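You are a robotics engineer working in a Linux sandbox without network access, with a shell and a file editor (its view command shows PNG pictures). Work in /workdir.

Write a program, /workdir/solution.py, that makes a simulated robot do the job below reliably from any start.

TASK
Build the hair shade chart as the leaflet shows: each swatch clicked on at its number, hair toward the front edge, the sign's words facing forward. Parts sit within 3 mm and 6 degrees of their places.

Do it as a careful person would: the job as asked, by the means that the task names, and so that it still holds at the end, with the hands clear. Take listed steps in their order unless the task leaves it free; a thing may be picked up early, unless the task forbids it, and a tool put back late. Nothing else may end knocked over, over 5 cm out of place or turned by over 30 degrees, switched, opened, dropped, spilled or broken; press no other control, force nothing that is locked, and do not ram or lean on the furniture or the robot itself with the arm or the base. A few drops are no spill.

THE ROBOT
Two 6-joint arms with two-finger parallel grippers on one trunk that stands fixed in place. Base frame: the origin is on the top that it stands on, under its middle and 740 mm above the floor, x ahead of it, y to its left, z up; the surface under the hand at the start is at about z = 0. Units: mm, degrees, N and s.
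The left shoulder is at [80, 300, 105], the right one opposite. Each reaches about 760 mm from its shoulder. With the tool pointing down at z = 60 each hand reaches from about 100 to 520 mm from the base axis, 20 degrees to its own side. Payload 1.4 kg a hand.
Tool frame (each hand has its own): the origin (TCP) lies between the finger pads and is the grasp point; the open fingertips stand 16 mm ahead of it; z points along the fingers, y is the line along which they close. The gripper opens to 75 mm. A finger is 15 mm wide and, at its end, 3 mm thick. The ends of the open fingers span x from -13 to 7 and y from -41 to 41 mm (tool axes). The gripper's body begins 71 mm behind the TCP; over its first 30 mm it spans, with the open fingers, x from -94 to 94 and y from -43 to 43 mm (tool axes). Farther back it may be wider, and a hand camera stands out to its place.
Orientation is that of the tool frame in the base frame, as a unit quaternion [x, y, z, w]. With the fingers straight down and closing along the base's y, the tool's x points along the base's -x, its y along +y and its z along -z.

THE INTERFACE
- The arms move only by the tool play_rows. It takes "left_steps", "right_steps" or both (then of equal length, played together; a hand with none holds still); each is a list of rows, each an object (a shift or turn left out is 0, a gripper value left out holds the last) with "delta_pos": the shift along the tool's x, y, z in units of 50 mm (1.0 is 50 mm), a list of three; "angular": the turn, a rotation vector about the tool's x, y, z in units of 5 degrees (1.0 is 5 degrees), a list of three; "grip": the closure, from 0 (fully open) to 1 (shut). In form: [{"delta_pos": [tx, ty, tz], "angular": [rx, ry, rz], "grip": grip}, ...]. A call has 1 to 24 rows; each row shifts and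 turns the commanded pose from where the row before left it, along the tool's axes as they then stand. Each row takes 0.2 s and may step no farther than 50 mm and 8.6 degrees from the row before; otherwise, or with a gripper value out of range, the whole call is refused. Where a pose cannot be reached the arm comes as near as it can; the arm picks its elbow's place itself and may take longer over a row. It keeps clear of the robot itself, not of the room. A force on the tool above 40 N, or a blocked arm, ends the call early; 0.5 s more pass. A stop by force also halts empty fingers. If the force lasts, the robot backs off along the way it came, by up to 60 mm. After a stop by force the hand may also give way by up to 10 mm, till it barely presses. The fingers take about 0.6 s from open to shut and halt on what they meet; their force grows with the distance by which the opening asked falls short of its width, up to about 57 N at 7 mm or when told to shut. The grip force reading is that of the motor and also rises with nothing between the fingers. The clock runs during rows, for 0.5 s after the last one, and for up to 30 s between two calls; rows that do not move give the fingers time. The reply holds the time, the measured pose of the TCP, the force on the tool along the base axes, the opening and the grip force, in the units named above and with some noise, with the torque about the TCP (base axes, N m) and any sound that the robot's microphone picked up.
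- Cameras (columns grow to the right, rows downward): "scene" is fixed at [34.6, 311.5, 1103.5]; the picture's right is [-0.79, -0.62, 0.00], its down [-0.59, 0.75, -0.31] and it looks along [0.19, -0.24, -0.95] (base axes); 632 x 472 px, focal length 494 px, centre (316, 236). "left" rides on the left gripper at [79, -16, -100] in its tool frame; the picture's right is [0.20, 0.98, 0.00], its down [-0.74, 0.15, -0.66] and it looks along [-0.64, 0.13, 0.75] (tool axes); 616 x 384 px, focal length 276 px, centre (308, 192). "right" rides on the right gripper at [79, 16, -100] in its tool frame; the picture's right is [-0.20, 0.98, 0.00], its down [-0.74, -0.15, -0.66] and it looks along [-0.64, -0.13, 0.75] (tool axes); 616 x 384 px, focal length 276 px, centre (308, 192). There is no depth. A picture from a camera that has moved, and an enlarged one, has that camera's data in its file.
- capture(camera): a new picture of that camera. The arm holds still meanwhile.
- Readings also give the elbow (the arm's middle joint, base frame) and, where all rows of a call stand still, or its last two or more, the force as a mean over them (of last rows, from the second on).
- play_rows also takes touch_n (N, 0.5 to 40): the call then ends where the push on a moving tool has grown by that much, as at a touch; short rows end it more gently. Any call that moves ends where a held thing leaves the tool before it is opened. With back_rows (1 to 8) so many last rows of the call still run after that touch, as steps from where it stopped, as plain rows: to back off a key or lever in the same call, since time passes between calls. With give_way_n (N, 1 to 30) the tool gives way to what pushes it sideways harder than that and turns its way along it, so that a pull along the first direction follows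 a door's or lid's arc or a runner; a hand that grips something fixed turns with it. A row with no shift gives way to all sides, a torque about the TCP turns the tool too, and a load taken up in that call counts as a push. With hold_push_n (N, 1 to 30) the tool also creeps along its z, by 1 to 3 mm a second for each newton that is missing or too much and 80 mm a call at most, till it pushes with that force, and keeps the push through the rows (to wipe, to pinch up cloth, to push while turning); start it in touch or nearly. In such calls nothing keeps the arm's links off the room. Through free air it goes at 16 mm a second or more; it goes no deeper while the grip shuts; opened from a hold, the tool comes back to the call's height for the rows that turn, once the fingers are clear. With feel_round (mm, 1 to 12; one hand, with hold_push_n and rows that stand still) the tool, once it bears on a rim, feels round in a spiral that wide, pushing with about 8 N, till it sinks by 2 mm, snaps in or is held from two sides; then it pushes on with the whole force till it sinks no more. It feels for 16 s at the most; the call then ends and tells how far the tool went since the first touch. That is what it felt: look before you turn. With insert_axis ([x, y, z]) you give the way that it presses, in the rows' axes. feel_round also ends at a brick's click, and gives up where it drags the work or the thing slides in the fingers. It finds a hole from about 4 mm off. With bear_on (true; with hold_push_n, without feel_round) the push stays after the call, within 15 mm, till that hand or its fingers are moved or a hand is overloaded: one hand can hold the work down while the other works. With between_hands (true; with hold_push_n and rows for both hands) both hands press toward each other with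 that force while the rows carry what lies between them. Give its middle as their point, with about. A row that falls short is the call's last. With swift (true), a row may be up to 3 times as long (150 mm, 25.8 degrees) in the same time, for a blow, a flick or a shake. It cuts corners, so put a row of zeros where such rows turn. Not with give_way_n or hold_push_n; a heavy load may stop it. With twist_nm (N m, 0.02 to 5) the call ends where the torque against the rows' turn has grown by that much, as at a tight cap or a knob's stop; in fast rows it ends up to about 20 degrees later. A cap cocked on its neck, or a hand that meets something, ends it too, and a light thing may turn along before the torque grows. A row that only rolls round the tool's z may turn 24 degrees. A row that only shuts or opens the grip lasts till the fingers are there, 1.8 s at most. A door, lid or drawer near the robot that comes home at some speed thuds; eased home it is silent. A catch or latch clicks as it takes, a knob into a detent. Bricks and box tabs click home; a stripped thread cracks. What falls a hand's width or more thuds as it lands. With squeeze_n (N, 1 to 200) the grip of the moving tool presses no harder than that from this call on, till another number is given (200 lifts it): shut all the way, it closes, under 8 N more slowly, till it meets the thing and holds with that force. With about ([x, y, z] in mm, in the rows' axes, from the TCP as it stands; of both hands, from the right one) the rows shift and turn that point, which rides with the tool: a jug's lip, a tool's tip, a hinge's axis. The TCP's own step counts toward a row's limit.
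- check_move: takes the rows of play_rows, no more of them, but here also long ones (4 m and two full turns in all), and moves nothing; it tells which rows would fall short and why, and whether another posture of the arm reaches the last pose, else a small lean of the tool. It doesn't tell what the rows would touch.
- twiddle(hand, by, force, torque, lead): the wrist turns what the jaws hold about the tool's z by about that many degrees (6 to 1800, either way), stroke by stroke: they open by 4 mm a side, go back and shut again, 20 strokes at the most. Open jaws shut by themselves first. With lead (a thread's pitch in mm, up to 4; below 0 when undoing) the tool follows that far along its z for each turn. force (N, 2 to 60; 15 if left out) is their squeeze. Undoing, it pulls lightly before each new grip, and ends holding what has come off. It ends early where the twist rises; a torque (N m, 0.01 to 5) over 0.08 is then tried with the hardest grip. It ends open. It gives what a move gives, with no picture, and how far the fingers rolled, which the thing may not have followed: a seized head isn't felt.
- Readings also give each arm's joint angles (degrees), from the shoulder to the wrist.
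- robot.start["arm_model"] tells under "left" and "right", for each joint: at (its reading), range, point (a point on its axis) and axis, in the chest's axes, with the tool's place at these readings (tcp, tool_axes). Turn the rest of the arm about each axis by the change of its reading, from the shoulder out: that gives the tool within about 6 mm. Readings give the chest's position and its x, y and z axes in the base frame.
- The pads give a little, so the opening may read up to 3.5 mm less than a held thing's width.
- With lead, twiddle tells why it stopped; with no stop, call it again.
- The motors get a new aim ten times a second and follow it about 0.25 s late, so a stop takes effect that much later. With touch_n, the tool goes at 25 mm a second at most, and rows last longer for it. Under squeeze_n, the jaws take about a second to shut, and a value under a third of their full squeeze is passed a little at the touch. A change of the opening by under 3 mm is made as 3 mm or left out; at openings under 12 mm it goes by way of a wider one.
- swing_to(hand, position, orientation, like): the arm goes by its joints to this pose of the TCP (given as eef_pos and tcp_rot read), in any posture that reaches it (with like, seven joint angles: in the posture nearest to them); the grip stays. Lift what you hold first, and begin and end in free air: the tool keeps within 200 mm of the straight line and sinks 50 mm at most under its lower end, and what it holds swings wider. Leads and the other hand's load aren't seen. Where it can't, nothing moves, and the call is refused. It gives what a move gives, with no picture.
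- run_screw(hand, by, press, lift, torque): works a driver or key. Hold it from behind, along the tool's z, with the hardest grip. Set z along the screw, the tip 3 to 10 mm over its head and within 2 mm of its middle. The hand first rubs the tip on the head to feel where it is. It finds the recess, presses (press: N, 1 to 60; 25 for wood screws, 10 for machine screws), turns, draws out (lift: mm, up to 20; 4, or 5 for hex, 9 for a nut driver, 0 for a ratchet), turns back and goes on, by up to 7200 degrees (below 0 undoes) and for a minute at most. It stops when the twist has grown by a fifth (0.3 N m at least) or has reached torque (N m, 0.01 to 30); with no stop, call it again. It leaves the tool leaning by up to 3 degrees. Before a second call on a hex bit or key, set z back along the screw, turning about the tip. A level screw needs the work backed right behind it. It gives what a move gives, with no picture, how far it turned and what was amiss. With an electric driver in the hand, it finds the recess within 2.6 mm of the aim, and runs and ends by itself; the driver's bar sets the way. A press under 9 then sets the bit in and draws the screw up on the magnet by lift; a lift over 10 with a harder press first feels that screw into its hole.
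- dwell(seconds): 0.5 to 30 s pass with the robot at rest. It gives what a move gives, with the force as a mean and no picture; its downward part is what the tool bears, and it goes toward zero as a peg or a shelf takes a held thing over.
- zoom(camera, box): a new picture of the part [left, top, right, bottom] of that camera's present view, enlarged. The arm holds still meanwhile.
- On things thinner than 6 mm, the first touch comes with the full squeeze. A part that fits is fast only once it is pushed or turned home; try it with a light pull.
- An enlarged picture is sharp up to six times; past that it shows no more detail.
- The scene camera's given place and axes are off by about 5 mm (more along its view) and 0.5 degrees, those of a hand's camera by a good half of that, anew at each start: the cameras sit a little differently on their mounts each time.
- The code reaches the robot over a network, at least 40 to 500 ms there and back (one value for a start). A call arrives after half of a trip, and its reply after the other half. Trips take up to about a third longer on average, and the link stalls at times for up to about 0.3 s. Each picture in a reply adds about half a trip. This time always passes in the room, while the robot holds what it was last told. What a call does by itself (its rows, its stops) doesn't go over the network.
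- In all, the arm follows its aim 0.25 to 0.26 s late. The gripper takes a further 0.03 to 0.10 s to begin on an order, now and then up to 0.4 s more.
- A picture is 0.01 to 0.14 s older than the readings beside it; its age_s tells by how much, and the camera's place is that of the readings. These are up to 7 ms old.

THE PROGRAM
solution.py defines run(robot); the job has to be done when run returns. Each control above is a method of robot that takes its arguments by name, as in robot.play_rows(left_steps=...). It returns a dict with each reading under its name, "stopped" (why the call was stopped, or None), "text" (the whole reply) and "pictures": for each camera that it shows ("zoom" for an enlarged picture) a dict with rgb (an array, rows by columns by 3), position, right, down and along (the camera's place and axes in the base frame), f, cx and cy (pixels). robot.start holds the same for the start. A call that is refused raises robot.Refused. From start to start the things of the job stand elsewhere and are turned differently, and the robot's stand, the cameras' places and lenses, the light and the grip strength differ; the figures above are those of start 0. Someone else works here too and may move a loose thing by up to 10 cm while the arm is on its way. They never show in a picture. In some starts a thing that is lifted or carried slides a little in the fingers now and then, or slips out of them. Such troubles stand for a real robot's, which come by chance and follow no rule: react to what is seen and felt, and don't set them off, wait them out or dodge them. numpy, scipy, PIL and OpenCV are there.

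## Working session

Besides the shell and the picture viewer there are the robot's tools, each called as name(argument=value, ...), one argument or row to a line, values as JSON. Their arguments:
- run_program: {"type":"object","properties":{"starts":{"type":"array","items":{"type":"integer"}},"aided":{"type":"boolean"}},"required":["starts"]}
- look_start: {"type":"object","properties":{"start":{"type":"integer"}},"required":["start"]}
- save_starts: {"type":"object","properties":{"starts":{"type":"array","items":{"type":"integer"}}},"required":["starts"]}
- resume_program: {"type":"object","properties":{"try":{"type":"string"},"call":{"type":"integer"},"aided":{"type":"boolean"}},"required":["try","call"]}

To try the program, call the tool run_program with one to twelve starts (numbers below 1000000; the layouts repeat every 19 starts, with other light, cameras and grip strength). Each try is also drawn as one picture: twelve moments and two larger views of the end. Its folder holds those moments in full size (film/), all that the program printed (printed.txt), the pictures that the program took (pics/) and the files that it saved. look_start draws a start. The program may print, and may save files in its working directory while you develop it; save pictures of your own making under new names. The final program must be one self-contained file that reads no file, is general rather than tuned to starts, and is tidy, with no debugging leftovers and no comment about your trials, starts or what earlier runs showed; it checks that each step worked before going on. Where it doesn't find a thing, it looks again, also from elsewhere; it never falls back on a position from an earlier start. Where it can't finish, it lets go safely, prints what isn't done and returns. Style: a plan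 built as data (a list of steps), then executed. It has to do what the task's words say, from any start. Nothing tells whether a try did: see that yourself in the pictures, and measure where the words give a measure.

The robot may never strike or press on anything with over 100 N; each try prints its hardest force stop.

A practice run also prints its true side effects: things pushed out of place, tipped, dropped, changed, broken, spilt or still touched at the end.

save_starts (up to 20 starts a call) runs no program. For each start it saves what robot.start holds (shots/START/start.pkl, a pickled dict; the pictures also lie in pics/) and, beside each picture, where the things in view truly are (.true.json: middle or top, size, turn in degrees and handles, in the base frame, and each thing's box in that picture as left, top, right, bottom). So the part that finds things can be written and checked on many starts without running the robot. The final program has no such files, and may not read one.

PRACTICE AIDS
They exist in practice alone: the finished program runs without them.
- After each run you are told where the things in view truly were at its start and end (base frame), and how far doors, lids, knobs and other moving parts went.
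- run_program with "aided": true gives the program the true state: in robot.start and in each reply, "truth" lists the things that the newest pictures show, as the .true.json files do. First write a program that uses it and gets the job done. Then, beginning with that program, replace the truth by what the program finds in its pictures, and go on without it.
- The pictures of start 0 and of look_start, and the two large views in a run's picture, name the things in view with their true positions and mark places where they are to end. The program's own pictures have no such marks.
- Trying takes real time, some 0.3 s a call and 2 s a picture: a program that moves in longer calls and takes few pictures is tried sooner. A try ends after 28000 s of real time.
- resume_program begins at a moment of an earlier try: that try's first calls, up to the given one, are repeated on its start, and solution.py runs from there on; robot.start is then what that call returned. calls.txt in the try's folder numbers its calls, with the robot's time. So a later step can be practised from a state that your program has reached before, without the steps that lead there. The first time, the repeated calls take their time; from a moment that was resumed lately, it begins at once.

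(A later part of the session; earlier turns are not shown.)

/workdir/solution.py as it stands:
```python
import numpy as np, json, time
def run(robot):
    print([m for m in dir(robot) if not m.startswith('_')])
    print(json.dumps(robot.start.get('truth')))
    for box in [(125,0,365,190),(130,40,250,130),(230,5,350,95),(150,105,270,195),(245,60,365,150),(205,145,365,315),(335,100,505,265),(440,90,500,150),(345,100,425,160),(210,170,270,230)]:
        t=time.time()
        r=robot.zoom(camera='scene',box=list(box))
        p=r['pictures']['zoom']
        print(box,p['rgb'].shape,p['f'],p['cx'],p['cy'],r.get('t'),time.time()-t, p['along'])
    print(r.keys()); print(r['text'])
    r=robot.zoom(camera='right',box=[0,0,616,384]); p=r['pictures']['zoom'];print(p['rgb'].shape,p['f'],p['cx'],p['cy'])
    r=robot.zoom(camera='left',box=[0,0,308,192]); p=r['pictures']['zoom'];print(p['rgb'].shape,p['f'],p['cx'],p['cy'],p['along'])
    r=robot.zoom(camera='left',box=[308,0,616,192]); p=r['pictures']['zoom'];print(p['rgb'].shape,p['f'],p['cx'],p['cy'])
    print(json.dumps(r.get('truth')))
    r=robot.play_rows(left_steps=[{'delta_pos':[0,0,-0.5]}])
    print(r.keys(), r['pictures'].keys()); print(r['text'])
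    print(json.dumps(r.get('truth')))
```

```bash
cd /workdir && ls runs runs/002_start3 runs/002_start3/pics; cut -c1-600 runs/002_start3/printed.txt; cat runs/002_start3/calls.txt | cut -c1-200
```

```text
runs:
002_start3

runs/002_start3:
calls.txt
film
film.png
pics
printed.txt
solution.py

runs/002_start3/pics:
000_left.json
000_left.png
000_right.json
000_right.png
000_scene.json
000_scene.png
001_zoom.json
001_zoom.png
002_zoom.json
002_zoom.png
003_zoom.json
003_zoom.png
004_zoom.json
004_zoom.png
005_zoom.json
005_zoom.png
006_zoom.json
006_zoom.png
007_zoom.json
007_zoom.png
008_zoom.json
008_zoom.png
009_zoom.json
009_zoom.png
010_zoom.json
010_zoom.png
011_zoom.json
011_zoom.png
012_zoom.json
012_zoom.png
013_zoom.json
013_zoom.png
['Refused', 'start']
[{"name": "chart base", "centre": [341.0, 93.0, 15.0], "size": [260.0, 296.0, 29.0], "yaw": -91.0, "tilt": 0, "foot_top_z": [0.0, 29.0]}, {"name": "sign post", "centre": [378.0, -404.0, 35.0], "size": [18.0, 18.0, 70.0], "yaw": 65.0, "tilt": 0, "foot_top_z": [0.0, 70.0]}, {"name": "sign post", "centre": [431.0, -414.0, 35.0], "size": [18.0, 18.0, 70.0], "yaw": 96.0, "tilt": 0, "foot_top_z": [0.0, 70.0]}, {"name": "chart sign", "centre": [470.0, -240.0, 37.0], "size": [192.0, 4.0, 62.0], "yaw": -90.0, "tilt": 0, "foot_top_z": [6.0, 68.0]}, {"name": "fashion shade strip", "centre": [335.0, 380.0
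(125, 0, 365, 190) (472, 632, 3) 1295.9 492.4 586.3 None 0.829596757888794 [ 0.2213 -0.0974 -0.9703]
(130, 40, 250, 130) (472, 632, 3) 2735.7 976.8 1027.9 None 0.9268696308135986 [ 0.2213 -0.0974 -0.9703]
(230, 5, 350, 95) (472, 632, 3) 2735.7 452.4 1211.5 None 0.8041198253631592 [ 0.2213 -0.0974 -0.9703]
(150, 105, 270, 195) (472, 632, 3) 2735.7 871.9 687.0 None 0.9270057678222656 [ 0.2213 -0.0974 -0.9703]
(245, 60, 365, 150) (472, 632, 3) 2735.7 373.7 923.0 None 0.7575626373291016 [ 0.2213 -0.0974 -0.9703]
(205, 145, 365, 315) (472, 632, 3) 1448.3 402.1 252.7 None 0.8270413875579834 [ 0.2213 -0.0974 -0.9703]
(335, 100, 505, 265) (472, 632, 3) 1492.2 18.5 389.0 None 0.9331705570220947 [ 0.2213 -0.0974 -0.9703]
(440, 90, 500, 150) (472, 632, 3) 4103.5 -895.5 1148.5 None 0.8236749172210693 [ 0.2213 -0.0974 -0.9703]
(345, 100, 425, 160) (472, 632, 3) 4103.5 -226.8 1069.9 None 0.8316977024078369 [ 0.2213 -0.0974 -0.9703]
(210, 170, 270, 230) (472, 632, 3) 4103.5 913.9 519.2 None 0.8009977340698242 [ 0.2213 -0.0974 -0.9703]
dict_keys(['stopped', 'text', '7.87 times; it has an f, cx and cy of its own', 'truth', 'pictures'])
7.87 times; it has an f, cx and cy of its own
(384, 616, 3) 275.5 308.0 192.0
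(384, 616, 3) 551.0 616.0 384.0 [ 0.6316  0.1277 -0.7647]
(384, 616, 3) 551.0 0.0 384.0
[{"name": "chart base", "centre": [341.0, 93.0, 15.0], "size": [260.0, 296.0, 29.0], "yaw": -91.0, "tilt": 0, "foot_top_z": [0.0, 29.0]}, {"name": "sign post", "centre": [378.0, -404.0, 35.0], "size": [18.0, 18.0, 70.0], "yaw": 65.0, "tilt": 0, "foot_top_z": [0.0, 70.0]}, {"name": "sign post", "centre": [431.0, -414.0, 35.0], "size": [18.0, 18.0, 70.0], "yaw": 96.0, "tilt": 0, "foot_top_z": [0.0, 70.0]}, {"name": "chart sign", "centre": [470.0, -240.0, 37.0], "size": [192.0, 4.0, 62.0], "yaw": -90.0, "tilt": 0, "foot_top_z": [6.0, 68.0]}, {"name": "fashion shade strip", "centre": [335.0, 380.0
dict_keys(['stopped', 'text', 't', 'left_eef_pos', 'left_tcp_rot', 'left_wrist_force', 'left_wrist_torque', 'left_gripper_width', 'left_gripper_force', 'left_joint angles', 'left_elbow', 'right_eef_pos', 'right_tcp_rot', 'right_wrist_force', 'right_wrist_torque', 'right_gripper_width', 'right_gripper_force', 'right_joint angles', 'right_elbow', "left joints allow a turn about the tool's z of", 'chest position', 'chest axes', 'truth', 'pictures']) dict_keys([])
t: 4.8
left_eef_pos: [397.8, 296.9, 137.6]
left_tcp_rot: [0.0, 1.0, -0.003, -0.005]
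left_wrist_force: [-3.0, -0.2, -1.7]
left_wrist_torque: [-0.02, -0.04, 0.02]
left_gripper_width: 75.0
left_gripper_force: 0.1
left_joint angles: [0.3, 25.7, 0.0, 70.2, 84.7, 89.7, 0.3]
left_elbow: [195.0, 299.1, 343.0]
right_eef_pos: [398.9, -296.3, 118.2]
right_tcp_rot: [-0.01, 1.0, 0.005, -0.016]
right_wrist_force: [-0.3, -0.7, 0.2]
right_wrist_torque: [-0.03, -0.04, 0.05]
right_gripper_width: 75.0
right_gripper_force: 0.1
right_joint angles: [0.5, 26.7, 0.0, 73.4, 81.7, 89.4, -0.7]
right_elbow: [199.1, -299.1, 341.1]
left joints allow a turn about the tool's z of: [120.0, -120.0]
chest position: [0.2, -0.0, 105.0]
chest axes: [[1.0, 0.0, 0.0], [0.0, 1.0, 0.0], [0.0, 0.0, 1.0]]
[{"name": "chart base", "centre": [341.0, 93.0, 15.0], "size": [260.0, 296.0, 29.0], "yaw": -91.0, "tilt": 0, "foot_top_z": [0.0, 29.0]}, {"name": "sign post", "centre": [378.0, -404.0, 35.0], "size": [18.0, 18.0, 70.0], "yaw": 65.0, "tilt": 0, "foot_top_z": [0.0, 70.0]}, {"name": "sign post", "centre": [431.0, -414.0, 35.0], "size": [18.0, 18.0, 70.0], "yaw": 96.0, "tilt": 0, "foot_top_z": [0.0, 70.0]}, {"name": "chart sign", "centre": [470.0, -240.0, 37.0], "size": [192.0, 4.0, 62.0], "yaw": -90.0, "tilt": 0, "foot_top_z": [6.0, 68.0]}, {"name": "fashion shade strip", "centre": [335.0, 380.0
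1 0.1 s zoom
2 0.5 s zoom
3 0.8 s zoom
4 1.1 s zoom
5 1.4 s zoom
6 1.7 s zoom
7 2.0 s zoom
8 2.3 s zoom
9 2.6 s zoom
10 2.9 s zoom
11 3.2 s zoom
12 3.5 s zoom
13 3.8 s zoom
14 4.8 s play_rows
```

```bash
cd /workdir && cat > mont.py <<'EOF'
import sys
from PIL import Image, ImageDraw
def mont(files,out,cols=2,scale=1.0):
    ims=[Image.open(f).convert('RGB') for f in files]
    w=int(max(i.width for i in ims)*scale);h=int(max(i.height for i in ims)*scale)
    rows=(len(ims)+cols-1)//cols
    M=Image.new('RGB',(w*cols,h*rows))
    for k,i in enumerate(ims):
        i=i.resize((int(i.width*scale),int(i.height*scale)),Image.LANCZOS)
        ImageDraw.Draw(i).text((2,2),files[k].split('/')[-1],fill=(255,255,0))
        M.paste(i,((k%cols)*w,(k//cols)*h))
    M.save(out)
if __name__=='__main__':
    mont(sys.argv[4:],sys.argv[1],int(sys.argv[2]),float(sys.argv[3]))
EOF
P=runs/002_start3/pics; python3 mont.py v/a.png 2 1 $P/00[2-5]_zoom.png;  python3 mont.py v/b.png 2 1 $P/00[689]_zoom.png $P/010_zoom.png
```

```text
(no output)
```

View /workdir/v/a.png

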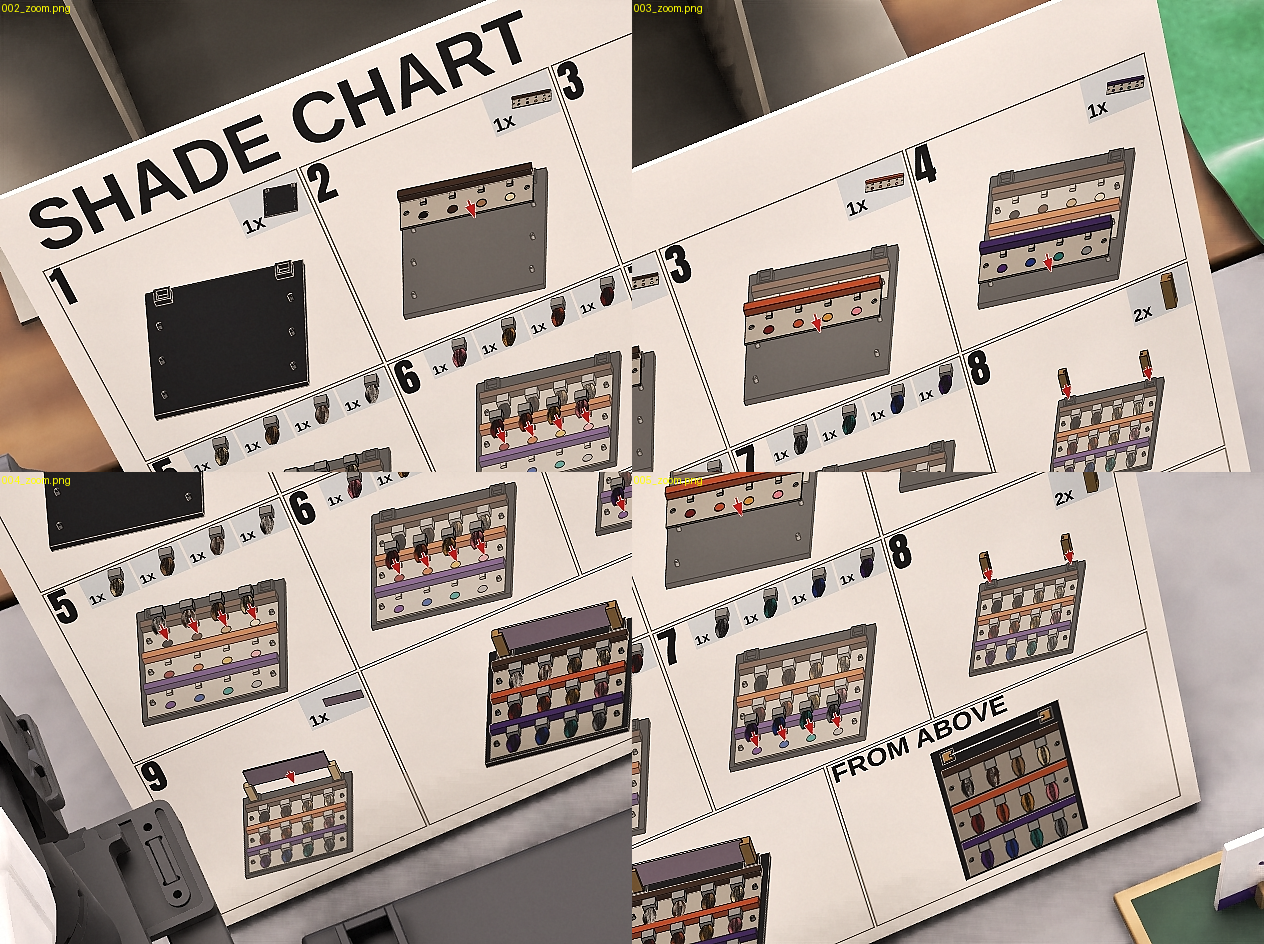

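View /workdir/v/b.png

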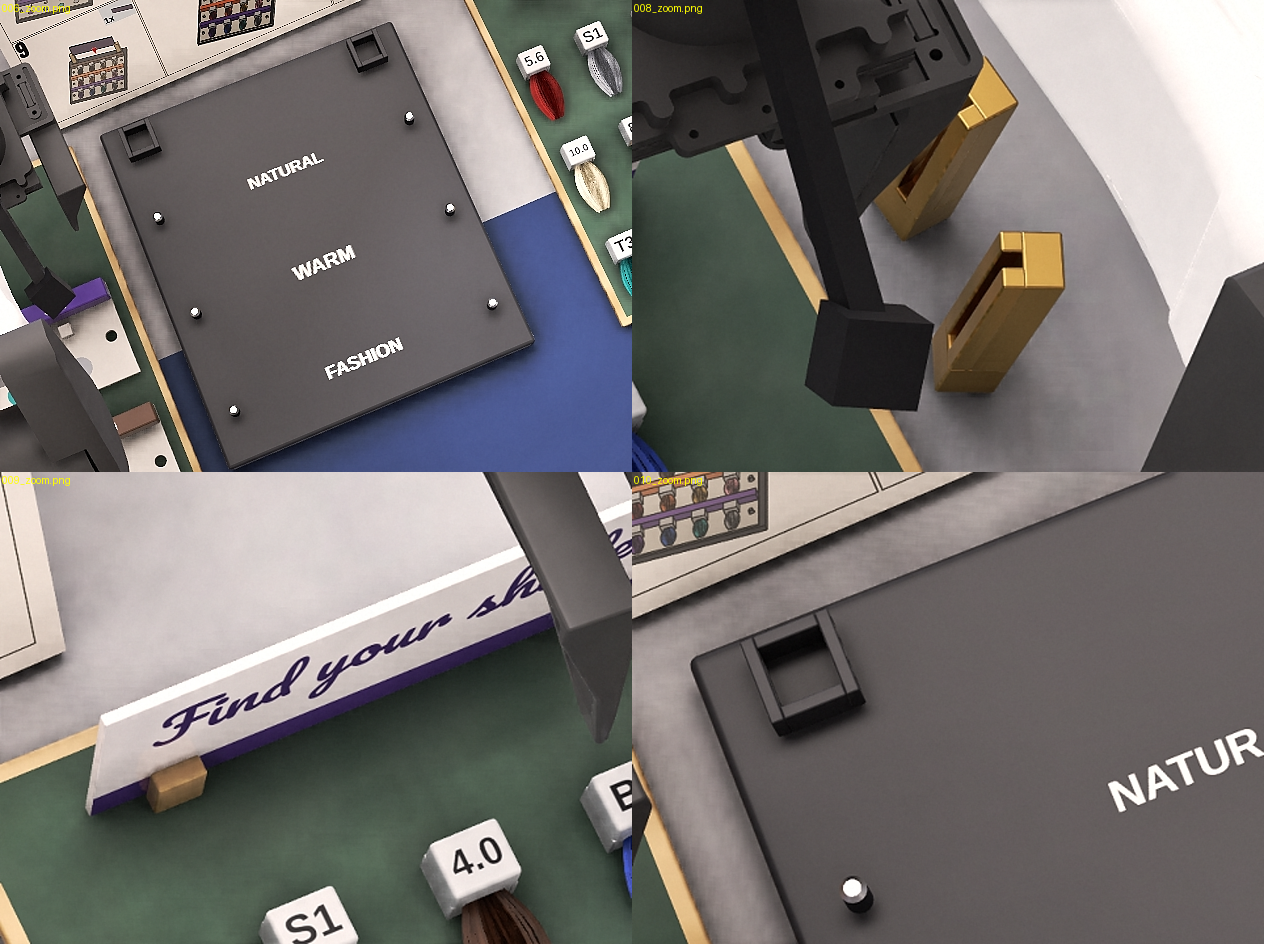

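```bash
mkdir -p /workdir/dev && cd /workdir && cat > dev/kin.py <<'EOF'
import numpy as np
from scipy.spatial.transform import Rotation as Rot

def rotv(v):
    v = np.asarray(v, float); a = np.sqrt(v @ v)
    if a < 1e-12: return np.eye(3)
    x, y, z = v / a
    K = np.array([[0, -z, y], [z, 0, -x], [-y, x, 0]])
    return np.eye(3) + np.sin(a) * K + (1 - np.cos(a)) * K @ K
def logr(R): return Rot.from_matrix(R).as_rotvec()
def Rx(d): return rotv([np.radians(d), 0, 0])
def Ry(d): return rotv([0, np.radians(d), 0])
def Rz(d): return rotv([0, 0, np.radians(d)])
def pose(R=None, p=(0, 0, 0)):
    T = np.eye(4)
    if R is not None: T[:3, :3] = R
    T[:3, 3] = p
    return T
def inv(T): return pose(T[:3, :3].T, -T[:3, :3].T @ T[:3, 3])
def app(T, P): return np.asarray(P, float) @ T[:3, :3].T + T[:3, 3]
DOWN = np.diag([-1., 1, -1])
class Arm:
    def __init__(s, m, chest):
        k = [0, 1, 3, 4, 5, 6]
        s.q0 = np.array(m['at'])[k]; s.rng = np.array(m['range'])[k]
        s.pt = np.array(m['point'])[k] + chest
        a = np.array(m['axis'])[k]; s.ax = a / np.linalg.norm(a, axis=1)[:, None]
        U, _, V = np.linalg.svd(np.array(m['tool_axes']).T)
        s.T0 = pose(U @ V, np.array(m['tcp']) + chest)
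    def fk(s, q, full=False):
        T = np.eye(4); P = []; A = []
        for i in range(6):
            P.append(app(T, s.pt[i])); A.append(T[:3, :3] @ s.ax[i])
            R = rotv(s.ax[i] * np.radians(q[i] - s.q0[i]))
            T = T @ pose(R, s.pt[i] - R @ s.pt[i])
        T = T @ s.T0
        return (T, np.array(P), np.array(A)) if full else T
    def ik(s, T, q=None, margin=3):
        q = s.q0.copy() if q is None else np.array(q, float)
        for it in range(60):
            C, P, A = s.fk(q, True)
            e = np.r_[T[:3, 3] - C[:3, 3], 200 * logr(T[:3, :3] @ C[:3, :3].T)]
            if np.linalg.norm(e) < 0.2: return q
            J = np.r_[np.cross(A, C[:3, 3] - P).T, 200 * A.T]
            d = np.degrees(np.linalg.solve(J.T @ J + 30 * np.eye(6), J.T @ e))
            q = np.clip(q + d * min(1, 25 / np.abs(d).max()), s.rng[:, 0] + margin, s.rng[:, 1] - margin)
        return None
EOF
cat > dev/reach.py <<'EOF'
from kin import *
import pickle
d=pickle.load(open('../shots/0/start.pkl','rb'))
A={h:Arm(d['arm_model'][h],np.array(d['chest position'])) for h in ['left','right']}
np.set_printoptions(precision=0,suppress=True)
a=A['right']
print('radial reach vs outward tilt')
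for z in [20,60,120,180]:
  for tilt in [-45,-30,0,15,30,45,60]:
    ok=[r for r in range(40,760,10) if a.ik(pose(Ry(-tilt)@DOWN,[60+r,-300,z])) is not None]
    print(z,tilt,(min(ok),max(ok)) if ok else None,end='; ')
  print()
print('pegs, right arm, tilt about y')
for x in [260,345,430]:
  for y in [-60,0,40,85,135,185]:
    for t in range(0,70,5):
        q=a.ik(pose(Ry(-t)@DOWN,[x,y,40]))
        if q is not None and q[2]<160: print(x,y,t,q,end='; ');break
    else: print(x,y,None,end='; ')
  print()
print('sign, closing along x, tilt about x')
for y in [-90,-40,10,60,110,160,210]:
    for t in range(0,80,5):
        q=a.ik(pose(Rz(90)@Ry(-t)@DOWN,[475,y,110]))
        if q is not None and q[2]<160: print(y,t,q,end='; ');break
    else: print(y,None)
EOF
cd dev && python3 reach.py
```

```text
radial reach vs outward tilt
20 -45 (40, 190); 20 -30 (40, 270); 20 0 (40, 460); 20 15 (40, 530); 20 30 (60, 590); 20 45 (140, 660); 20 60 (280, 710); 
60 -45 (40, 120); 60 -30 (40, 220); 60 0 (40, 430); 60 15 (40, 510); 60 30 (40, 580); 60 45 (120, 650); 60 60 (180, 710); 
120 -45 None; 120 -30 None; 120 0 (80, 370); 120 15 (60, 480); 120 30 (50, 550); 120 45 (60, 620); 120 60 (150, 690); 
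180 -45 None; 180 -30 None; 180 0 None; 180 15 (120, 420); 180 30 (80, 510); 180 45 (60, 590); 180 60 (90, 660); 
pegs, right arm, tilt about y
260 -60 0 [ 45.  18. 103.  59.  90.  45.]; 260 0 0 [51. 27. 90. 63. 90. 51.]; 260 40 0 [54. 35. 79. 67. 90. 54.]; 260 85 0 [58. 44. 63. 73. 90. 58.]; 260 135 5 [62. 56. 41. 81. 94. 62.]; 260 185 25 [ 71.  65.  24.  82. 114.  69.]; 
345 -60 0 [36. 32. 83. 65. 90. 36.]; 345 0 0 [42. 41. 68. 71. 90. 42.]; 345 40 0 [46. 50. 53. 77. 90. 46.]; 345 85 5 [51. 58. 37. 82. 94. 51.]; 345 135 20 [ 58.  61.  31.  77. 107.  57.]; 345 185 40 [ 66.  64.  29.  68. 126.  60.]; 
430 -60 0 [30. 51. 50. 79. 90. 30.]; 430 0 5 [37. 59. 36. 82. 93. 37.]; 430 40 15 [ 43.  55.  42.  72. 100.  42.]; 430 85 25 [ 49.  57.  40.  66. 108.  46.]; 430 135 35 [ 54.  66.  25.  67. 118.  49.]; 430 185 55 [ 62.  64.  38.  45. 136.  47.]; 
sign, closing along x, tilt about x
-90 20 [ 25.  43.  47.  81.  72. -63.]; -40 25 [ 29.  48.  40.  79.  68. -59.]; 10 30 [ 33.  54.  30.  79.  65. -54.]; 60 40 [ 35.  52.  36.  66.  58. -48.]; 110 45 [ 38.  61.  22.  65.  56. -42.]; 160 55 [ 40.  59.  33.  46.  51. -34.]; 210 65 [ 42.  60.  37.  27.  48. -25.]; 
```

```bash
cd /workdir && cat > dev/exp.py <<'EOF'
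import pickle, time
np.set_printoptions(precision=2,suppress=True,linewidth=160)
class Bot:
    def __init__(s, robot):
        s.r=robot; s.last=robot.start; s.log=[]; s.n=0
        s.save('start',{},robot.start)
    def save(s,name,kw,r):
        e={k:v for k,v in r.items() if k!='pictures'}
        e['pictures']={c:{k:v for k,v in p.items() if k!='rgb'} for c,p in r.get('pictures',{}).items()}
        s.log.append((s.n,name,kw,e))
    def call(s,name,**kw):
        r=getattr(s.r,name)(**kw); s.n+=1
        s.save(name,kw,r)
        if 'left_eef_pos' in r: s.last=r
        if r.get('stopped'): print('STOPPED',s.n,r['stopped'])
        return r
    def dump(s): pickle.dump(s.log,open('log.pkl','wb'))
    def T(s,h): return pose(Rot.from_quat(s.last[h+'_tcp_rot']).as_matrix(), s.last[h+'_eef_pos'])
    def rows(s,A,B,step=30,ang=6):
        w=logr(A[:3,:3].T@B[:3,:3]); d=B[:3,3]-A[:3,3]
        n=int(max(1,np.ceil(max(np.linalg.norm(d)/step,np.degrees(np.linalg.norm(w))/ang))))
        return [{'delta_pos':list((A[:3,:3]@rotv(w*i/n)).T@d/n/50),'angular':list(np.degrees(w)/n/5)} for i in range(n)]
    def play(s,h,rows,**kw):
        for i in range(0,len(rows),24):
            r=s.call('play_rows',**{h+'_steps':rows[i:i+24]},**kw)
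            if r['stopped']: break
        return r
    def goto(s,h,T,n=1,**kw):
        for i in range(n): r=s.play(h,s.rows(s.T(h),T),**kw)
        return r
    def shift(s,h,d,step=30,**kw):
        A=s.T(h); return s.play(h,s.rows(A,pose(None,d)@A,step),**kw)
    def show(s,h,tag=''):
        T=s.T(h); print(s.n,tag,T[:3,3],np.degrees(logr(T[:3,:3]@DOWN.T)),'F',s.last[h+'_wrist_force'],'q',s.last[h+'_joint angles'],'w',s.last[h+'_gripper_width'])
    def zoomat(s,P,mm,cam='scene'):
        c=s.r.start['pictures'][cam] if cam=='scene' else s.call('capture',camera=cam)['pictures'][cam]
        d=np.array(P)-c['position']; z=d@c['along']; u=c['cx']+c['f']*(d@c['right'])/z; v=c['cy']+c['f']*(d@c['down'])/z
        H,W=c['rgb'].shape[:2]; h=mm*c['f']/z/2; w=h*W/H
        u=np.clip(u,w,W-w); v=np.clip(v,h,H-h)
        return s.call('zoom',camera=cam,box=[int(u-w),int(v-h),int(u+w),int(v+h)])
EOF
cat > dev/e1.py <<'EOF'
def run(robot):
    b=Bot(robot)
    try:
        h='left'
        b.show(h,'start')
        for i in range(3): b.play(h,[{}]); b.show(h,'zero')
        T=pose(Ry(-15)@DOWN,[360,100,80])
        for i in range(4): b.goto(h,T); b.show(h,'goto')
        b.call('capture',camera=h)
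        for d in [[0.5,0,0]]*6+[[-0.5,0,0]]*8+[[0,0.5,0]]*6+[[0,-.5,0]]*8+[[0,0,-1]]*4+[[0,0,1]]*6:
            b.shift(h,d); b.show(h,str(d))
        print(b.call('check_move',left_steps=[{'delta_pos':[0,0,-6]}])['text'])
        r=b.call('capture',camera=h); print(r['text'])
        import os; print(os.cpu_count(), os.getcwd())
    finally: b.dump()
EOF
cat dev/kin.py dev/exp.py dev/e1.py > solution.py
```

```text
(no output)
```

run_program(
  starts=[4],
)

```text
start 4: the program ran to its end; ended at 42 s after 48 calls; force stops 0; side effects: none; picture: runs/003_start4/film.png
truly, at the start (base frame, mm): chart base middle [345.0, 85.0, 15.0], turned -94.0 degrees; sign post middle [439.0, -223.0, 41.0], turned 103.0 degrees; sign post middle [331.0, -359.0, 41.0], turned 45.0 degrees; chart sign middle [470.0, -240.0, 37.0], turned -90.0 degrees; fashion shade strip middle [335.0, 380.0, 16.0], turned -90.0 degrees; natural shade strip middle [227.0, 380.0, 16.0], turned -90.0 degrees; warm shade strip middle [443.0, 380.0, 16.0], turned -90.0 degrees; hair swatch middle [299.0, -291.0, 14.0], turned -90.0 degrees; hair swatch middle [385.0, -238.0, 14.0], turned -90.0 degrees; hair swatch middle [213.0, -185.0, 14.0], turned -90.0 degrees; hair swatch middle [299.0, -132.0, 14.0], turned -90.0 degrees; hair swatch middle [385.0, -132.0, 14.0], turned -90.0 degrees; hair swatch middle [213.0, -291.0, 14.0], turned -90.0 degrees; hair swatch middle [303.0, -196.0, 14.0], turned 96.0 degrees; hair swatch middle [299.0, -238.0, 14.0], turned -90.0 degrees; hair swatch middle [213.0, -238.0, 14.0], turned -90.0 degrees
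truly, at the end (base frame, mm): chart base middle [345.0, 85.0, 15.0], turned -94.0 degrees; sign post middle [439.0, -223.0, 41.0], turned 103.0 degrees; sign post middle [331.0, -359.0, 41.0], turned 45.0 degrees; chart sign middle [470.0, -240.0, 37.0], turned -90.0 degrees; fashion shade strip middle [335.0, 380.0, 16.0], turned -90.0 degrees; natural shade strip middle [227.0, 380.0, 16.0], turned -90.0 degrees; warm shade strip middle [443.0, 380.0, 16.0], turned -90.0 degrees; hair swatch middle [299.0, -291.0, 14.0], turned -90.0 degrees; hair swatch middle [385.0, -238.0, 14.0], turned -90.0 degrees; hair swatch middle [213.0, -185.0, 14.0], turned -90.0 degrees; hair swatch middle [299.0, -132.0, 14.0], turned -90.0 degrees; hair swatch middle [385.0, -132.0, 14.0], turned -90.0 degrees; hair swatch middle [213.0, -291.0, 14.0], turned -90.0 degrees; hair swatch middle [303.0, -196.0, 14.0], turned 96.0 degrees; hair swatch middle [299.0, -238.0, 14.0], turned -90.0 degrees; hair swatch middle [213.0, -238.0, 14.0], turned -90.0 degrees
-0.5, 0] [358.2 101.7  79.6] [  0.11 -15.17   0.  ] F [-0.1, 0.0, 0.3] q [33.7, 15.7, 0.0, 96.1, 55.5, 98.4, 32.8] w 75.1
30 [0, -0.5, 0] [358.4 102.   79.4] [  0.11 -15.06   0.  ] F [0.1, 0.4, 0.1] q [33.7, 15.7, 0.0, 96.1, 55.5, 98.4, 32.8] w 75.1
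31 [0, -0.5, 0] [358.3 101.7  79.4] [  0.11 -15.06   0.  ] F [0.5, -0.5, 0.9] q [33.7, 15.8, 0.0, 96.1, 55.5, 98.4, 32.8] w 75.1
32 [0, -0.5, 0] [358.3 101.5  79.4] [  0.11 -15.17   0.  ] F [0.4, -0.2, -0.3] q [33.7, 15.7, 0.0, 96.1, 55.5, 98.4, 32.8] w 75.1
33 [0, -0.5, 0] [358.2 101.4  79.4] [  0.11 -15.06   0.  ] F [-0.3, -0.4, 0.0] q [33.8, 15.8, 0.0, 96.1, 55.5, 98.4, 32.8] w 75.1
34 [0, -0.5, 0] [358.9 100.1  80.1] [ -0.11 -15.29   0.11] F [-0.6, 1.1, -0.1] q [33.9, 15.8, 0.0, 95.9, 55.5, 98.4, 33.0] w 75.1
35 [0, -0.5, 0] [358.9 100.2  80.1] [ -0.11 -15.29   0.11] F [-0.9, 0.3, -0.1] q [33.9, 15.8, 0.0, 95.9, 55.5, 98.4, 33.0] w 75.1
36 [0, -0.5, 0] [358.9 100.2  80.1] [ -0.11 -15.29   0.11] F [-0.6, 0.0, -0.2] q [33.9, 15.8, 0.0, 95.9, 55.5, 98.4, 33.0] w 75.1
37 [0, 0, -1] [358.9 100.2  80.1] [ -0.11 -15.29   0.11] F [-0.2, 0.2, -0.1] q [33.9, 15.8, 0.0, 95.9, 55.5, 98.4, 33.0] w 75.1
38 [0, 0, -1] [359.   99.7  80. ] [ -0.23 -15.4    0.11] F [0.1, -0.8, 0.3] q [33.9, 15.8, 0.0, 95.9, 55.4, 98.4, 33.0] w 75.1
39 [0, 0, -1] [359.5  98.8  79.8] [ -0.23 -15.63   0.11] F [0.3, 0.4, -0.9] q [34.0, 15.8, 0.0, 96.0, 55.1, 98.4, 33.1] w 75.1
40 [0, 0, -1] [359.6  99.   79.5] [ -0.23 -15.63   0.11] F [0.4, -0.6, 0.1] q [33.9, 15.8, 0.0, 96.0, 55.0, 98.4, 33.1] w 75.1
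41 [0, 0, 1] [359.7  99.1  79.5] [ -0.23 -15.63   0.11] F [-0.4, 1.3, 0.0] q [33.9, 15.8, 0.0, 96.0, 55.0, 98.4, 33.1] w 75.1
42 [0, 0, 1] [359.4  98.8  79.5] [ -0.23 -15.63   0.11] F [0.1, 0.0, -0.5] q [34.0, 15.8, 0.0, 96.0, 55.0, 98.4, 33.2] w 75.1
43 [0, 0, 1] [360.2  99.9  79.6] [ -0.23 -15.63   0.34] F [-1.5, -0.3, -1.0] q [33.8, 15.8, 0.0, 96.0, 55.1, 98.4, 33.1] w 75.1
44 [0, 0, 1] [359.7  99.2  80. ] [ -0.23 -15.51   0.11] F [-0.5, 0.1, -0.3] q [33.9, 15.8, 0.0, 95.9, 55.1, 98.4, 33.1] w 75.1
45 [0, 0, 1] [359.9  99.1  81. ] [ -0.23 -15.51   0.11] F [0.2, 0.7, -0.5] q [33.9, 15.8, 0.0, 95.6, 55.4, 98.4, 33.1] w 75.1
46 [0, 0, 1] [359.7  98.9  81.1] [ -0.23 -15.51   0.11] F [-0.2, 0.1, 0.3] q [33.9, 15.8, 0.0, 95.7, 55.4, 98.4, 33.1] w 75.1
left hand would fall short: row 1 (row 1: joint 4 at its end (1 is at the shoulder); short by 157.0 mm and 0.0 degrees; no clear posture reaches the last pose from here)
taken
2 /workdir/runs/003_start4
```

```bash
cd /workdir && ls runs runs/003*; cat runs/003*/printed.txt | cut -c1-250
```

```text
runs:
002_start3
003_start4

runs/003_start4:
calls.txt
film
film.png
log.pkl
pics
printed.txt
solution.py
0 start [392.6 296.3 113.8] [-0.23  2.18  0.  ] F [0.9, 0.3, -0.4] q [0.4, 25.5, 0.0, 76.2, 80.5, 89.6, 0.4] w 75.1
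1 zero [392.6 296.  113.9] [-0.23  2.18  0.  ] F [-0.3, -0.5, 0.9] q [0.5, 25.5, 0.0, 76.2, 80.5, 89.6, 0.4] w 75.1
2 zero [392.6 296.  113.9] [-0.23  2.18  0.  ] F [-0.2, 0.6, 0.3] q [0.5, 25.5, 0.0, 76.2, 80.5, 89.6, 0.4] w 75.1
3 zero [392.6 296.  113.9] [-0.23  2.18  0.  ] F [-0.8, -0.3, 0.1] q [0.5, 25.5, 0.0, 76.2, 80.5, 89.6, 0.4] w 75.1
4 goto [358.5  98.7  82.7] [ -0.46 -14.93  -0.11] F [0.1, 0.4, 0.7] q [33.9, 16.0, 0.0, 95.1, 56.2, 97.9, 32.8] w 75.1
5 goto [359.6 100.1  79.2] [  0.11 -14.59   0.  ] F [-0.7, 0.6, -0.4] q [33.7, 16.6, 0.0, 95.1, 56.1, 98.2, 32.9] w 75.1
6 goto [360.8 100.2  77.7] [  0.   -14.93  -0.11] F [-0.1, -0.4, 0.8] q [33.6, 16.5, 0.0, 95.5, 55.5, 98.2, 32.7] w 75.1
7 goto [359.8  99.8  79.1] [  0.11 -15.17  -0.11] F [0.8, -0.8, -0.8] q [33.9, 16.2, 0.0, 95.6, 55.5, 98.5, 32.8] w 75.1
9 [0.5, 0, 0] [360.4 100.9  78.9] [  0.11 -15.06   0.  ] F [0.2, 0.4, -0.7] q [33.7, 16.3, 0.0, 95.5, 55.6, 98.4, 32.8] w 75.1
10 [0.5, 0, 0] [360.2 100.7  78.9] [  0.11 -15.06   0.  ] F [0.5, 0.0, 0.3] q [33.7, 16.3, 0.0, 95.5, 55.6, 98.4, 32.8] w 75.1
11 [0.5, 0, 0] [360.9 100.4  79.4] [  0.   -15.17   0.  ] F [0.6, 0.3, -0.2] q [33.7, 16.3, 0.0, 95.4, 55.6, 98.4, 32.8] w 75.1
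12 [0.5, 0, 0] [361.7 100.4  80.1] [ -0.11 -15.29   0.11] F [-0.5, 0.7, 0.1] q [33.6, 16.3, 0.0, 95.2, 55.6, 98.4, 32.8] w 75.1
13 [0.5, 0, 0] [361.7 100.4  80.2] [ -0.11 -15.29   0.11] F [-0.9, 0.6, -0.9] q [33.6, 16.3, 0.0, 95.2, 55.6, 98.4, 32.8] w 75.1
14 [0.5, 0, 0] [361.7 100.4  80.2] [ -0.11 -15.29   0.11] F [-0.5, -0.3, 0.6] q [33.6, 16.3, 0.0, 95.2, 55.6, 98.4, 32.8] w 75.1
15 [-0.5, 0, 0] [361.4 100.   80.3] [ -0.11 -15.4    0.11] F [-1.4, 0.4, 0.1] q [33.7, 16.3, 0.0, 95.2, 55.6, 98.4, 32.8] w 75.1
16 [-0.5, 0, 0] [361.4 100.   80.2] [ -0.11 -15.4    0.11] F [-0.4, 0.5, -0.3] q [33.7, 16.3, 0.0, 95.2, 55.6, 98.4, 32.8] w 75.1
17 [-0.5, 0, 0] [361.7 100.4  80.3] [ -0.11 -15.4    0.11] F [0.0, 0.2, -0.2] q [33.6, 16.3, 0.0, 95.3, 55.6, 98.4, 32.8] w 75.1
18 [-0.5, 0, 0] [361.2  99.9  80.3] [ -0.11 -15.4    0.  ] F [1.0, -0.9, 1.1] q [33.7, 16.2, 0.0, 95.3, 55.5, 98.4, 32.8] w 75.1
19 [-0.5, 0, 0] [361.3 100.   80.2] [ -0.11 -15.4    0.  ] F [0.6, -0.2, 0.3] q [33.7, 16.3, 0.0, 95.3, 55.6, 98.4, 32.8] w 75.1
20 [-0.5, 0, 0] [361.3 100.   80.2] [ -0.11 -15.4    0.  ] F [0.6, -0.7, 1.1] q [33.7, 16.3, 0.0, 95.3, 55.6, 98.4, 32.8] w 75.1
21 [-0.5, 0, 0] [360.3 100.6  79.8] [  0.   -15.29   0.  ] F [1.1, -0.4, 0.5] q [33.7, 16.1, 0.0, 95.6, 55.5, 98.4, 32.8] w 75.1
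22 [-0.5, 0, 0] [359.6 101.   79.2] [  0.11 -15.17   0.  ] F [0.7, 0.0, 0.1] q [33.7, 16.1, 0.0, 95.7, 55.5, 98.4, 32.8] w 75.1
23 [0, 0.5, 0] [359.5 101.9  79.8] [  0.   -15.17   0.11] F [0.6, -0.2, 0.6] q [33.6, 15.8, 0.0, 95.9, 55.5, 98.4, 32.7] w 75.1
24 [0, 0.5, 0] [359.4 101.6  79.7] [  0.   -15.17   0.  ] F [0.6, 0.1, 0.0] q [33.7, 15.9, 0.0, 95.9, 55.5, 98.4, 32.8] w 75.1
25 [0, 0.5, 0] [359.4 101.6  79.7] [  0.   -15.17   0.  ] F [1.5, -0.2, -0.4] q [33.7, 15.9, 0.0, 95.9, 55.5, 98.4, 32.8] w 75.1
26 [0, 0.5, 0] [358.8 102.4  79.4] [  0.11 -15.06   0.11] F [0.7, 0.2, 0.4] q [33.6, 15.7, 0.0, 96.1, 55.5, 98.4, 32.8] w 75.1
27 [0, 0.5, 0] [358.8 102.4  79.3] [  0.11 -15.06   0.11] F [0.4, -0.9, -0.1] q [33.6, 15.7, 0.0, 96.1, 55.5, 98.4, 32.8] w 75.1
28 [0, 0.5, 0] [358.8 102.4  79.3] [  0.11 -15.06   0.11] F [0.3, -0.3, 0.2] q [33.6, 15.7, 0.0, 96.1, 55.5, 98.4, 32.8] w 75.1
29 [0, -0.5, 0] [358.2 101.7  79.6] [  0.11 -15.17   0.  ] F [-0.1, 0.0, 0.3] q [33.7, 15.7, 0.0, 96.1, 55.5, 98.4, 32.8] w 75.1
30 [0, -0.5, 0] [358.4 102.   79.4] [  0.11 -15.06   0.  ] F [0.1, 0.4, 0.1] q [33.7, 15.7, 0.0, 96.1, 55.5, 98.4, 32.8] w 75.1
31 [0, -0.5, 0] [358.3 101.7  79.4] [  0.11 -15.06   0.  ] F [0.5, -0.5, 0.9] q [33.7, 15.8, 0.0, 96.1, 55.5, 98.4, 32.8] w 75.1
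32 [0, -0.5, 0] [358.3 101.5  79.4] [  0.11 -15.17   0.  ] F [0.4, -0.2, -0.3] q [33.7, 15.7, 0.0, 96.1, 55.5, 98.4, 32.8] w 75.1
33 [0, -0.5, 0] [358.2 101.4  79.4] [  0.11 -15.06   0.  ] F [-0.3, -0.4, 0.0] q [33.8, 15.8, 0.0, 96.1, 55.5, 98.4, 32.8] w 75.1
34 [0, -0.5, 0] [358.9 100.1  80.1] [ -0.11 -15.29   0.11] F [-0.6, 1.1, -0.1] q [33.9, 15.8, 0.0, 95.9, 55.5, 98.4, 33.0] w 75.1
35 [0, -0.5, 0] [358.9 100.2  80.1] [ -0.11 -15.29   0.11] F [-0.9, 0.3, -0.1] q [33.9, 15.8, 0.0, 95.9, 55.5, 98.4, 33.0] w 75.1
36 [0, -0.5, 0] [358.9 100.2  80.1] [ -0.11 -15.29   0.11] F [-0.6, 0.0, -0.2] q [33.9, 15.8, 0.0, 95.9, 55.5, 98.4, 33.0] w 75.1
37 [0, 0, -1] [358.9 100.2  80.1] [ -0.11 -15.29   0.11] F [-0.2, 0.2, -0.1] q [33.9, 15.8, 0.0, 95.9, 55.5, 98.4, 33.0] w 75.1
38 [0, 0, -1] [359.   99.7  80. ] [ -0.23 -15.4    0.11] F [0.1, -0.8, 0.3] q [33.9, 15.8, 0.0, 95.9, 55.4, 98.4, 33.0] w 75.1
39 [0, 0, -1] [359.5  98.8  79.8] [ -0.23 -15.63   0.11] F [0.3, 0.4, -0.9] q [34.0, 15.8, 0.0, 96.0, 55.1, 98.4, 33.1] w 75.1
40 [0, 0, -1] [359.6  99.   79.5] [ -0.23 -15.63   0.11] F [0.4, -0.6, 0.1] q [33.9, 15.8, 0.0, 96.0, 55.0, 98.4, 33.1] w 75.1
41 [0, 0, 1] [359.7  99.1  79.5] [ -0.23 -15.63   0.11] F [-0.4, 1.3, 0.0] q [33.9, 15.8, 0.0, 96.0, 55.0, 98.4, 33.1] w 75.1
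42 [0, 0, 1] [359.4  98.8  79.5] [ -0.23 -15.63   0.11] F [0.1, 0.0, -0.5] q [34.0, 15.8, 0.0, 96.0, 55.0, 98.4, 33.2] w 75.1
43 [0, 0, 1] [360.2  99.9  79.6] [ -0.23 -15.63   0.34] F [-1.5, -0.3, -1.0] q [33.8, 15.8, 0.0, 96.0, 55.1, 98.4, 33.1] w 75.1
44 [0, 0, 1] [359.7  99.2  80. ] [ -0.23 -15.51   0.11] F [-0.5, 0.1, -0.3] q [33.9, 15.8, 0.0, 95.9, 55.1, 98.4, 33.1] w 75.1
45 [0, 0, 1] [359.9  99.1  81. ] [ -0.23 -15.51   0.11] F [0.2, 0.7, -0.5] q [33.9, 15.8, 0.0, 95.6, 55.4, 98.4, 33.1] w 75.1
46 [0, 0, 1] [359.7  98.9  81.1] [ -0.23 -15.51   0.11] F [-0.2, 0.1, 0.3] q [33.9, 15.8, 0.0, 95.7, 55.4, 98.4, 33.1] w 75.1
left hand would fall short: row 1 (row 1: joint 4 at its end (1 is at the shoulder); short by 157.0 mm and 0.0 degrees; no clear posture reaches the last pose from here)
taken
2 /workdir/runs/003_start4
```

```bash
cd /workdir && cat >> dev/exp.py <<'EOF'
_out=open('out.txt','w')
def print(*a):
    _out.write(' '.join(str(x) for x in a)+'\n'); _out.flush()
def tool(p,yaw=0,tilt=0,side=0): return pose(Rz(yaw)@Rx(side)@Ry(-tilt)@DOWN,p)
EOF
cat > dev/e2.py <<'EOF'
def run(robot):
    b=Bot(robot)
    try:
        h='left'
        def view(h,T,Ps=()):
            b.goto(h,T); b.show(h)
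            if not Ps: b.call('capture',camera=h)
            for P,mm in Ps: b.zoomat(P,mm,h)
        view(h,tool([400,380,90],0,0),[([345,380,12],90)])
        view(h,tool([335,330,70],90,10),[([345,290,12],70)])
        view(h,tool([335,230,70],90,35),[([345,290,12],70)])
        view(h,tool([300,380,70],0,40),[([350,380,12],60)])
        view(h,tool([250,560,130],30,15))
        h='right'
        view(h,tool([340,-185,110],0,0),[([299,-185,12],90)])
        view(h,tool([299,-140,70],90,0),[([299,-132,12],50)])
        view(h,tool([270,-132,70],0,40),[([299,-132,12],50)])
        view(h,tool([380,-223,100],0,30),[([439,-223,45],100)])
        view(h,tool([300,-350,110],0,15),[([331,-359,45],100)])
        view(h,tool([200,-560,130],-30,15))
        for P,mm in [([443,380,12],180),([335,380,12],180),([227,380,12],180),([345,85,15],400),([300,-220,15],330),([470,-240,40],200)]: b.zoomat(P,mm)
        rg=np.random.default_rng(0)
        A={h:Arm(robot.start['arm_model'][h],np.array(robot.start['chest position'])) for h in ['left','right']}
        for h,ys,park in [('left',(50,160),tool([250,560,130],30,15)),('right',(0,110),tool([200,-560,130],-30,15))]:
            b.goto(h,tool([330,np.mean(ys),140],0,20))
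            n=0
            while n<16:
                T=tool([rg.uniform(330,450),rg.uniform(*ys),rg.uniform(80,150)],rg.uniform(-60,60),rg.uniform(0,30),rg.uniform(-15,15))
                q=A[h].ik(T)
                if q is None or q[2]<25: continue
                n+=1; view(h,T)
            b.goto(h,tool([330,np.mean(ys),140],0,20)); b.goto(h,park)
    finally: b.dump()
EOF
cat dev/kin.py dev/exp.py dev/e2.py > solution.py
```

```text
(no output)
```

run_program(
  starts=[4],
)

```text
start 4: the program ran to its end; ended at 145 s after 107 calls; force stops 0; side effects: none; picture: runs/004_start4/film.png
truly, at the start (base frame, mm): chart base middle [345.0, 85.0, 15.0], turned -94.0 degrees; sign post middle [439.0, -223.0, 41.0], turned 103.0 degrees; sign post middle [331.0, -359.0, 41.0], turned 45.0 degrees; chart sign middle [470.0, -240.0, 37.0], turned -90.0 degrees; fashion shade strip middle [335.0, 380.0, 16.0], turned -90.0 degrees; natural shade strip middle [227.0, 380.0, 16.0], turned -90.0 degrees; warm shade strip middle [443.0, 380.0, 16.0], turned -90.0 degrees; hair swatch middle [299.0, -291.0, 14.0], turned -90.0 degrees; hair swatch middle [385.0, -238.0, 14.0], turned -90.0 degrees; hair swatch middle [213.0, -185.0, 14.0], turned -90.0 degrees; hair swatch middle [299.0, -132.0, 14.0], turned -90.0 degrees; hair swatch middle [385.0, -132.0, 14.0], turned -90.0 degrees; hair swatch middle [213.0, -291.0, 14.0], turned -90.0 degrees; hair swatch middle [303.0, -196.0, 14.0], turned 96.0 degrees; hair swatch middle [299.0, -238.0, 14.0], turned -90.0 degrees; hair swatch middle [213.0, -238.0, 14.0], turned -90.0 degrees
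truly, at the end (base frame, mm): chart base middle [345.0, 85.0, 15.0], turned -94.0 degrees; sign post middle [439.0, -223.0, 41.0], turned 103.0 degrees; sign post middle [331.0, -359.0, 41.0], turned 45.0 degrees; chart sign middle [470.0, -240.0, 37.0], turned -90.0 degrees; fashion shade strip middle [335.0, 380.0, 16.0], turned -90.0 degrees; natural shade strip middle [227.0, 380.0, 16.0], turned -90.0 degrees; warm shade strip middle [443.0, 380.0, 16.0], turned -90.0 degrees; hair swatch middle [299.0, -291.0, 14.0], turned -90.0 degrees; hair swatch middle [385.0, -238.0, 14.0], turned -90.0 degrees; hair swatch middle [213.0, -185.0, 14.0], turned -90.0 degrees; hair swatch middle [299.0, -132.0, 14.0], turned -90.0 degrees; hair swatch middle [385.0, -132.0, 14.0], turned -90.0 degrees; hair swatch middle [213.0, -291.0, 14.0], turned -90.0 degrees; hair swatch middle [315.0, -169.0, 14.0], turned 92.0 degrees; hair swatch middle [299.0, -238.0, 14.0], turned -90.0 degrees; hair swatch middle [213.0, -238.0, 14.0], turned -90.0 degrees
```

```bash
cd /workdir; ls runs/004*/pics | grep png | tr '\n' ' '; grep STOP runs/004*/out.txt; python3 mont.py v/a.png 2 1 $(ls runs/004*/pics/*zoom.png | head -4);  python3 mont.py v/b.png 2 1 $(ls runs/004*/pics/*zoom.png | head -9 | tail -5) runs/004*/pics/016_right.png
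```

```text
000_left.png 000_right.png 000_scene.png 002_left.png 003_zoom.png 006_left.png 007_zoom.png 009_left.png 010_zoom.png 013_left.png 014_zoom.png 016_left.png 018_right.png 019_zoom.png 022_right.png 023_zoom.png 026_right.png 027_zoom.png 029_right.png 030_zoom.png 032_right.png 033_zoom.png 036_right.png 037_zoom.png 038_zoom.png 039_zoom.png 040_zoom.png 041_zoom.png 042_zoom.png 046_left.png 049_left.png 051_left.png 054_left.png 056_left.png 059_left.png 061_left.png 064_left.png 066_left.png 069_left.png 071_left.png 074_left.png 076_left.png 078_left.png 081_left.png 083_left.png 090_right.png 092_right.png 094_right.png 097_right.png 099_right.png 101_right.png 104_right.png 106_right.png 108_right.png 111_right.png 113_right.png 116_right.png 118_right.png 120_right.png 123_right.png 125_right.png Traceback (most recent call last):
  File "/workdir/mont.py", line 14, in <module>
    mont(sys.argv[4:],sys.argv[1],int(sys.argv[2]),float(sys.argv[3]))
    ~~~~^^^^^^^^^^^^^^^^^^^^^^^^^^^^^^^^^^^^^^^^^^^^^^^^^^^^^^^^^^^^^^
  File "/workdir/mont.py", line 4, in mont
    ims=[Image.open(f).convert('RGB') for f in files]
         ~~~~~~~~~~^^^
    fp = builtins.open(filename, "rb")
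FileNotFoundError: [Errno 2] No such file or directory: 'runs/004*/pics/016_right.png'
```

View /workdir/v/a.png

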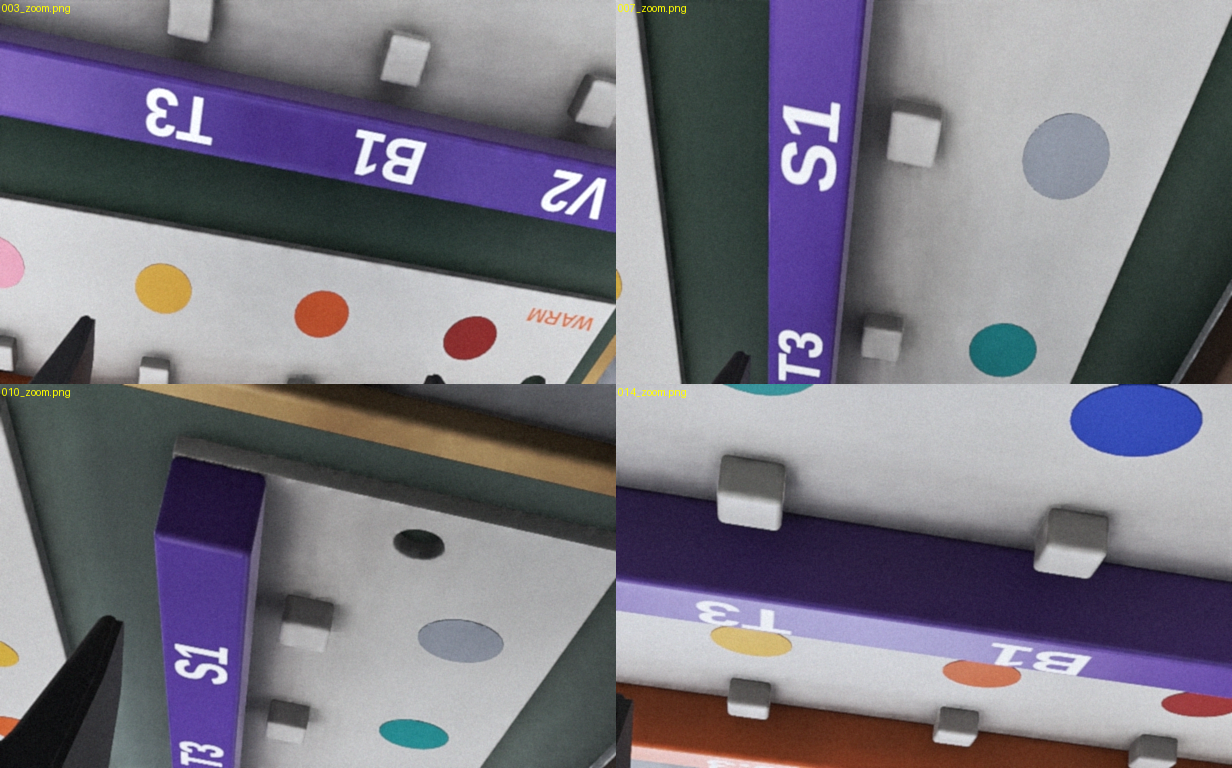

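```bash
cd /workdir && P=runs/004_start4/pics; python3 mont.py v/b.png 2 1 $P/019_zoom.png $P/023_zoom.png $P/027_zoom.png $P/030_zoom.png $P/033_zoom.png $P/090_right.png;  python3 mont.py v/a.png 2 1 $P/037_zoom.png $P/040_zoom.png $P/041_zoom.png $P/042_zoom.png
```

```text
(no output)
```

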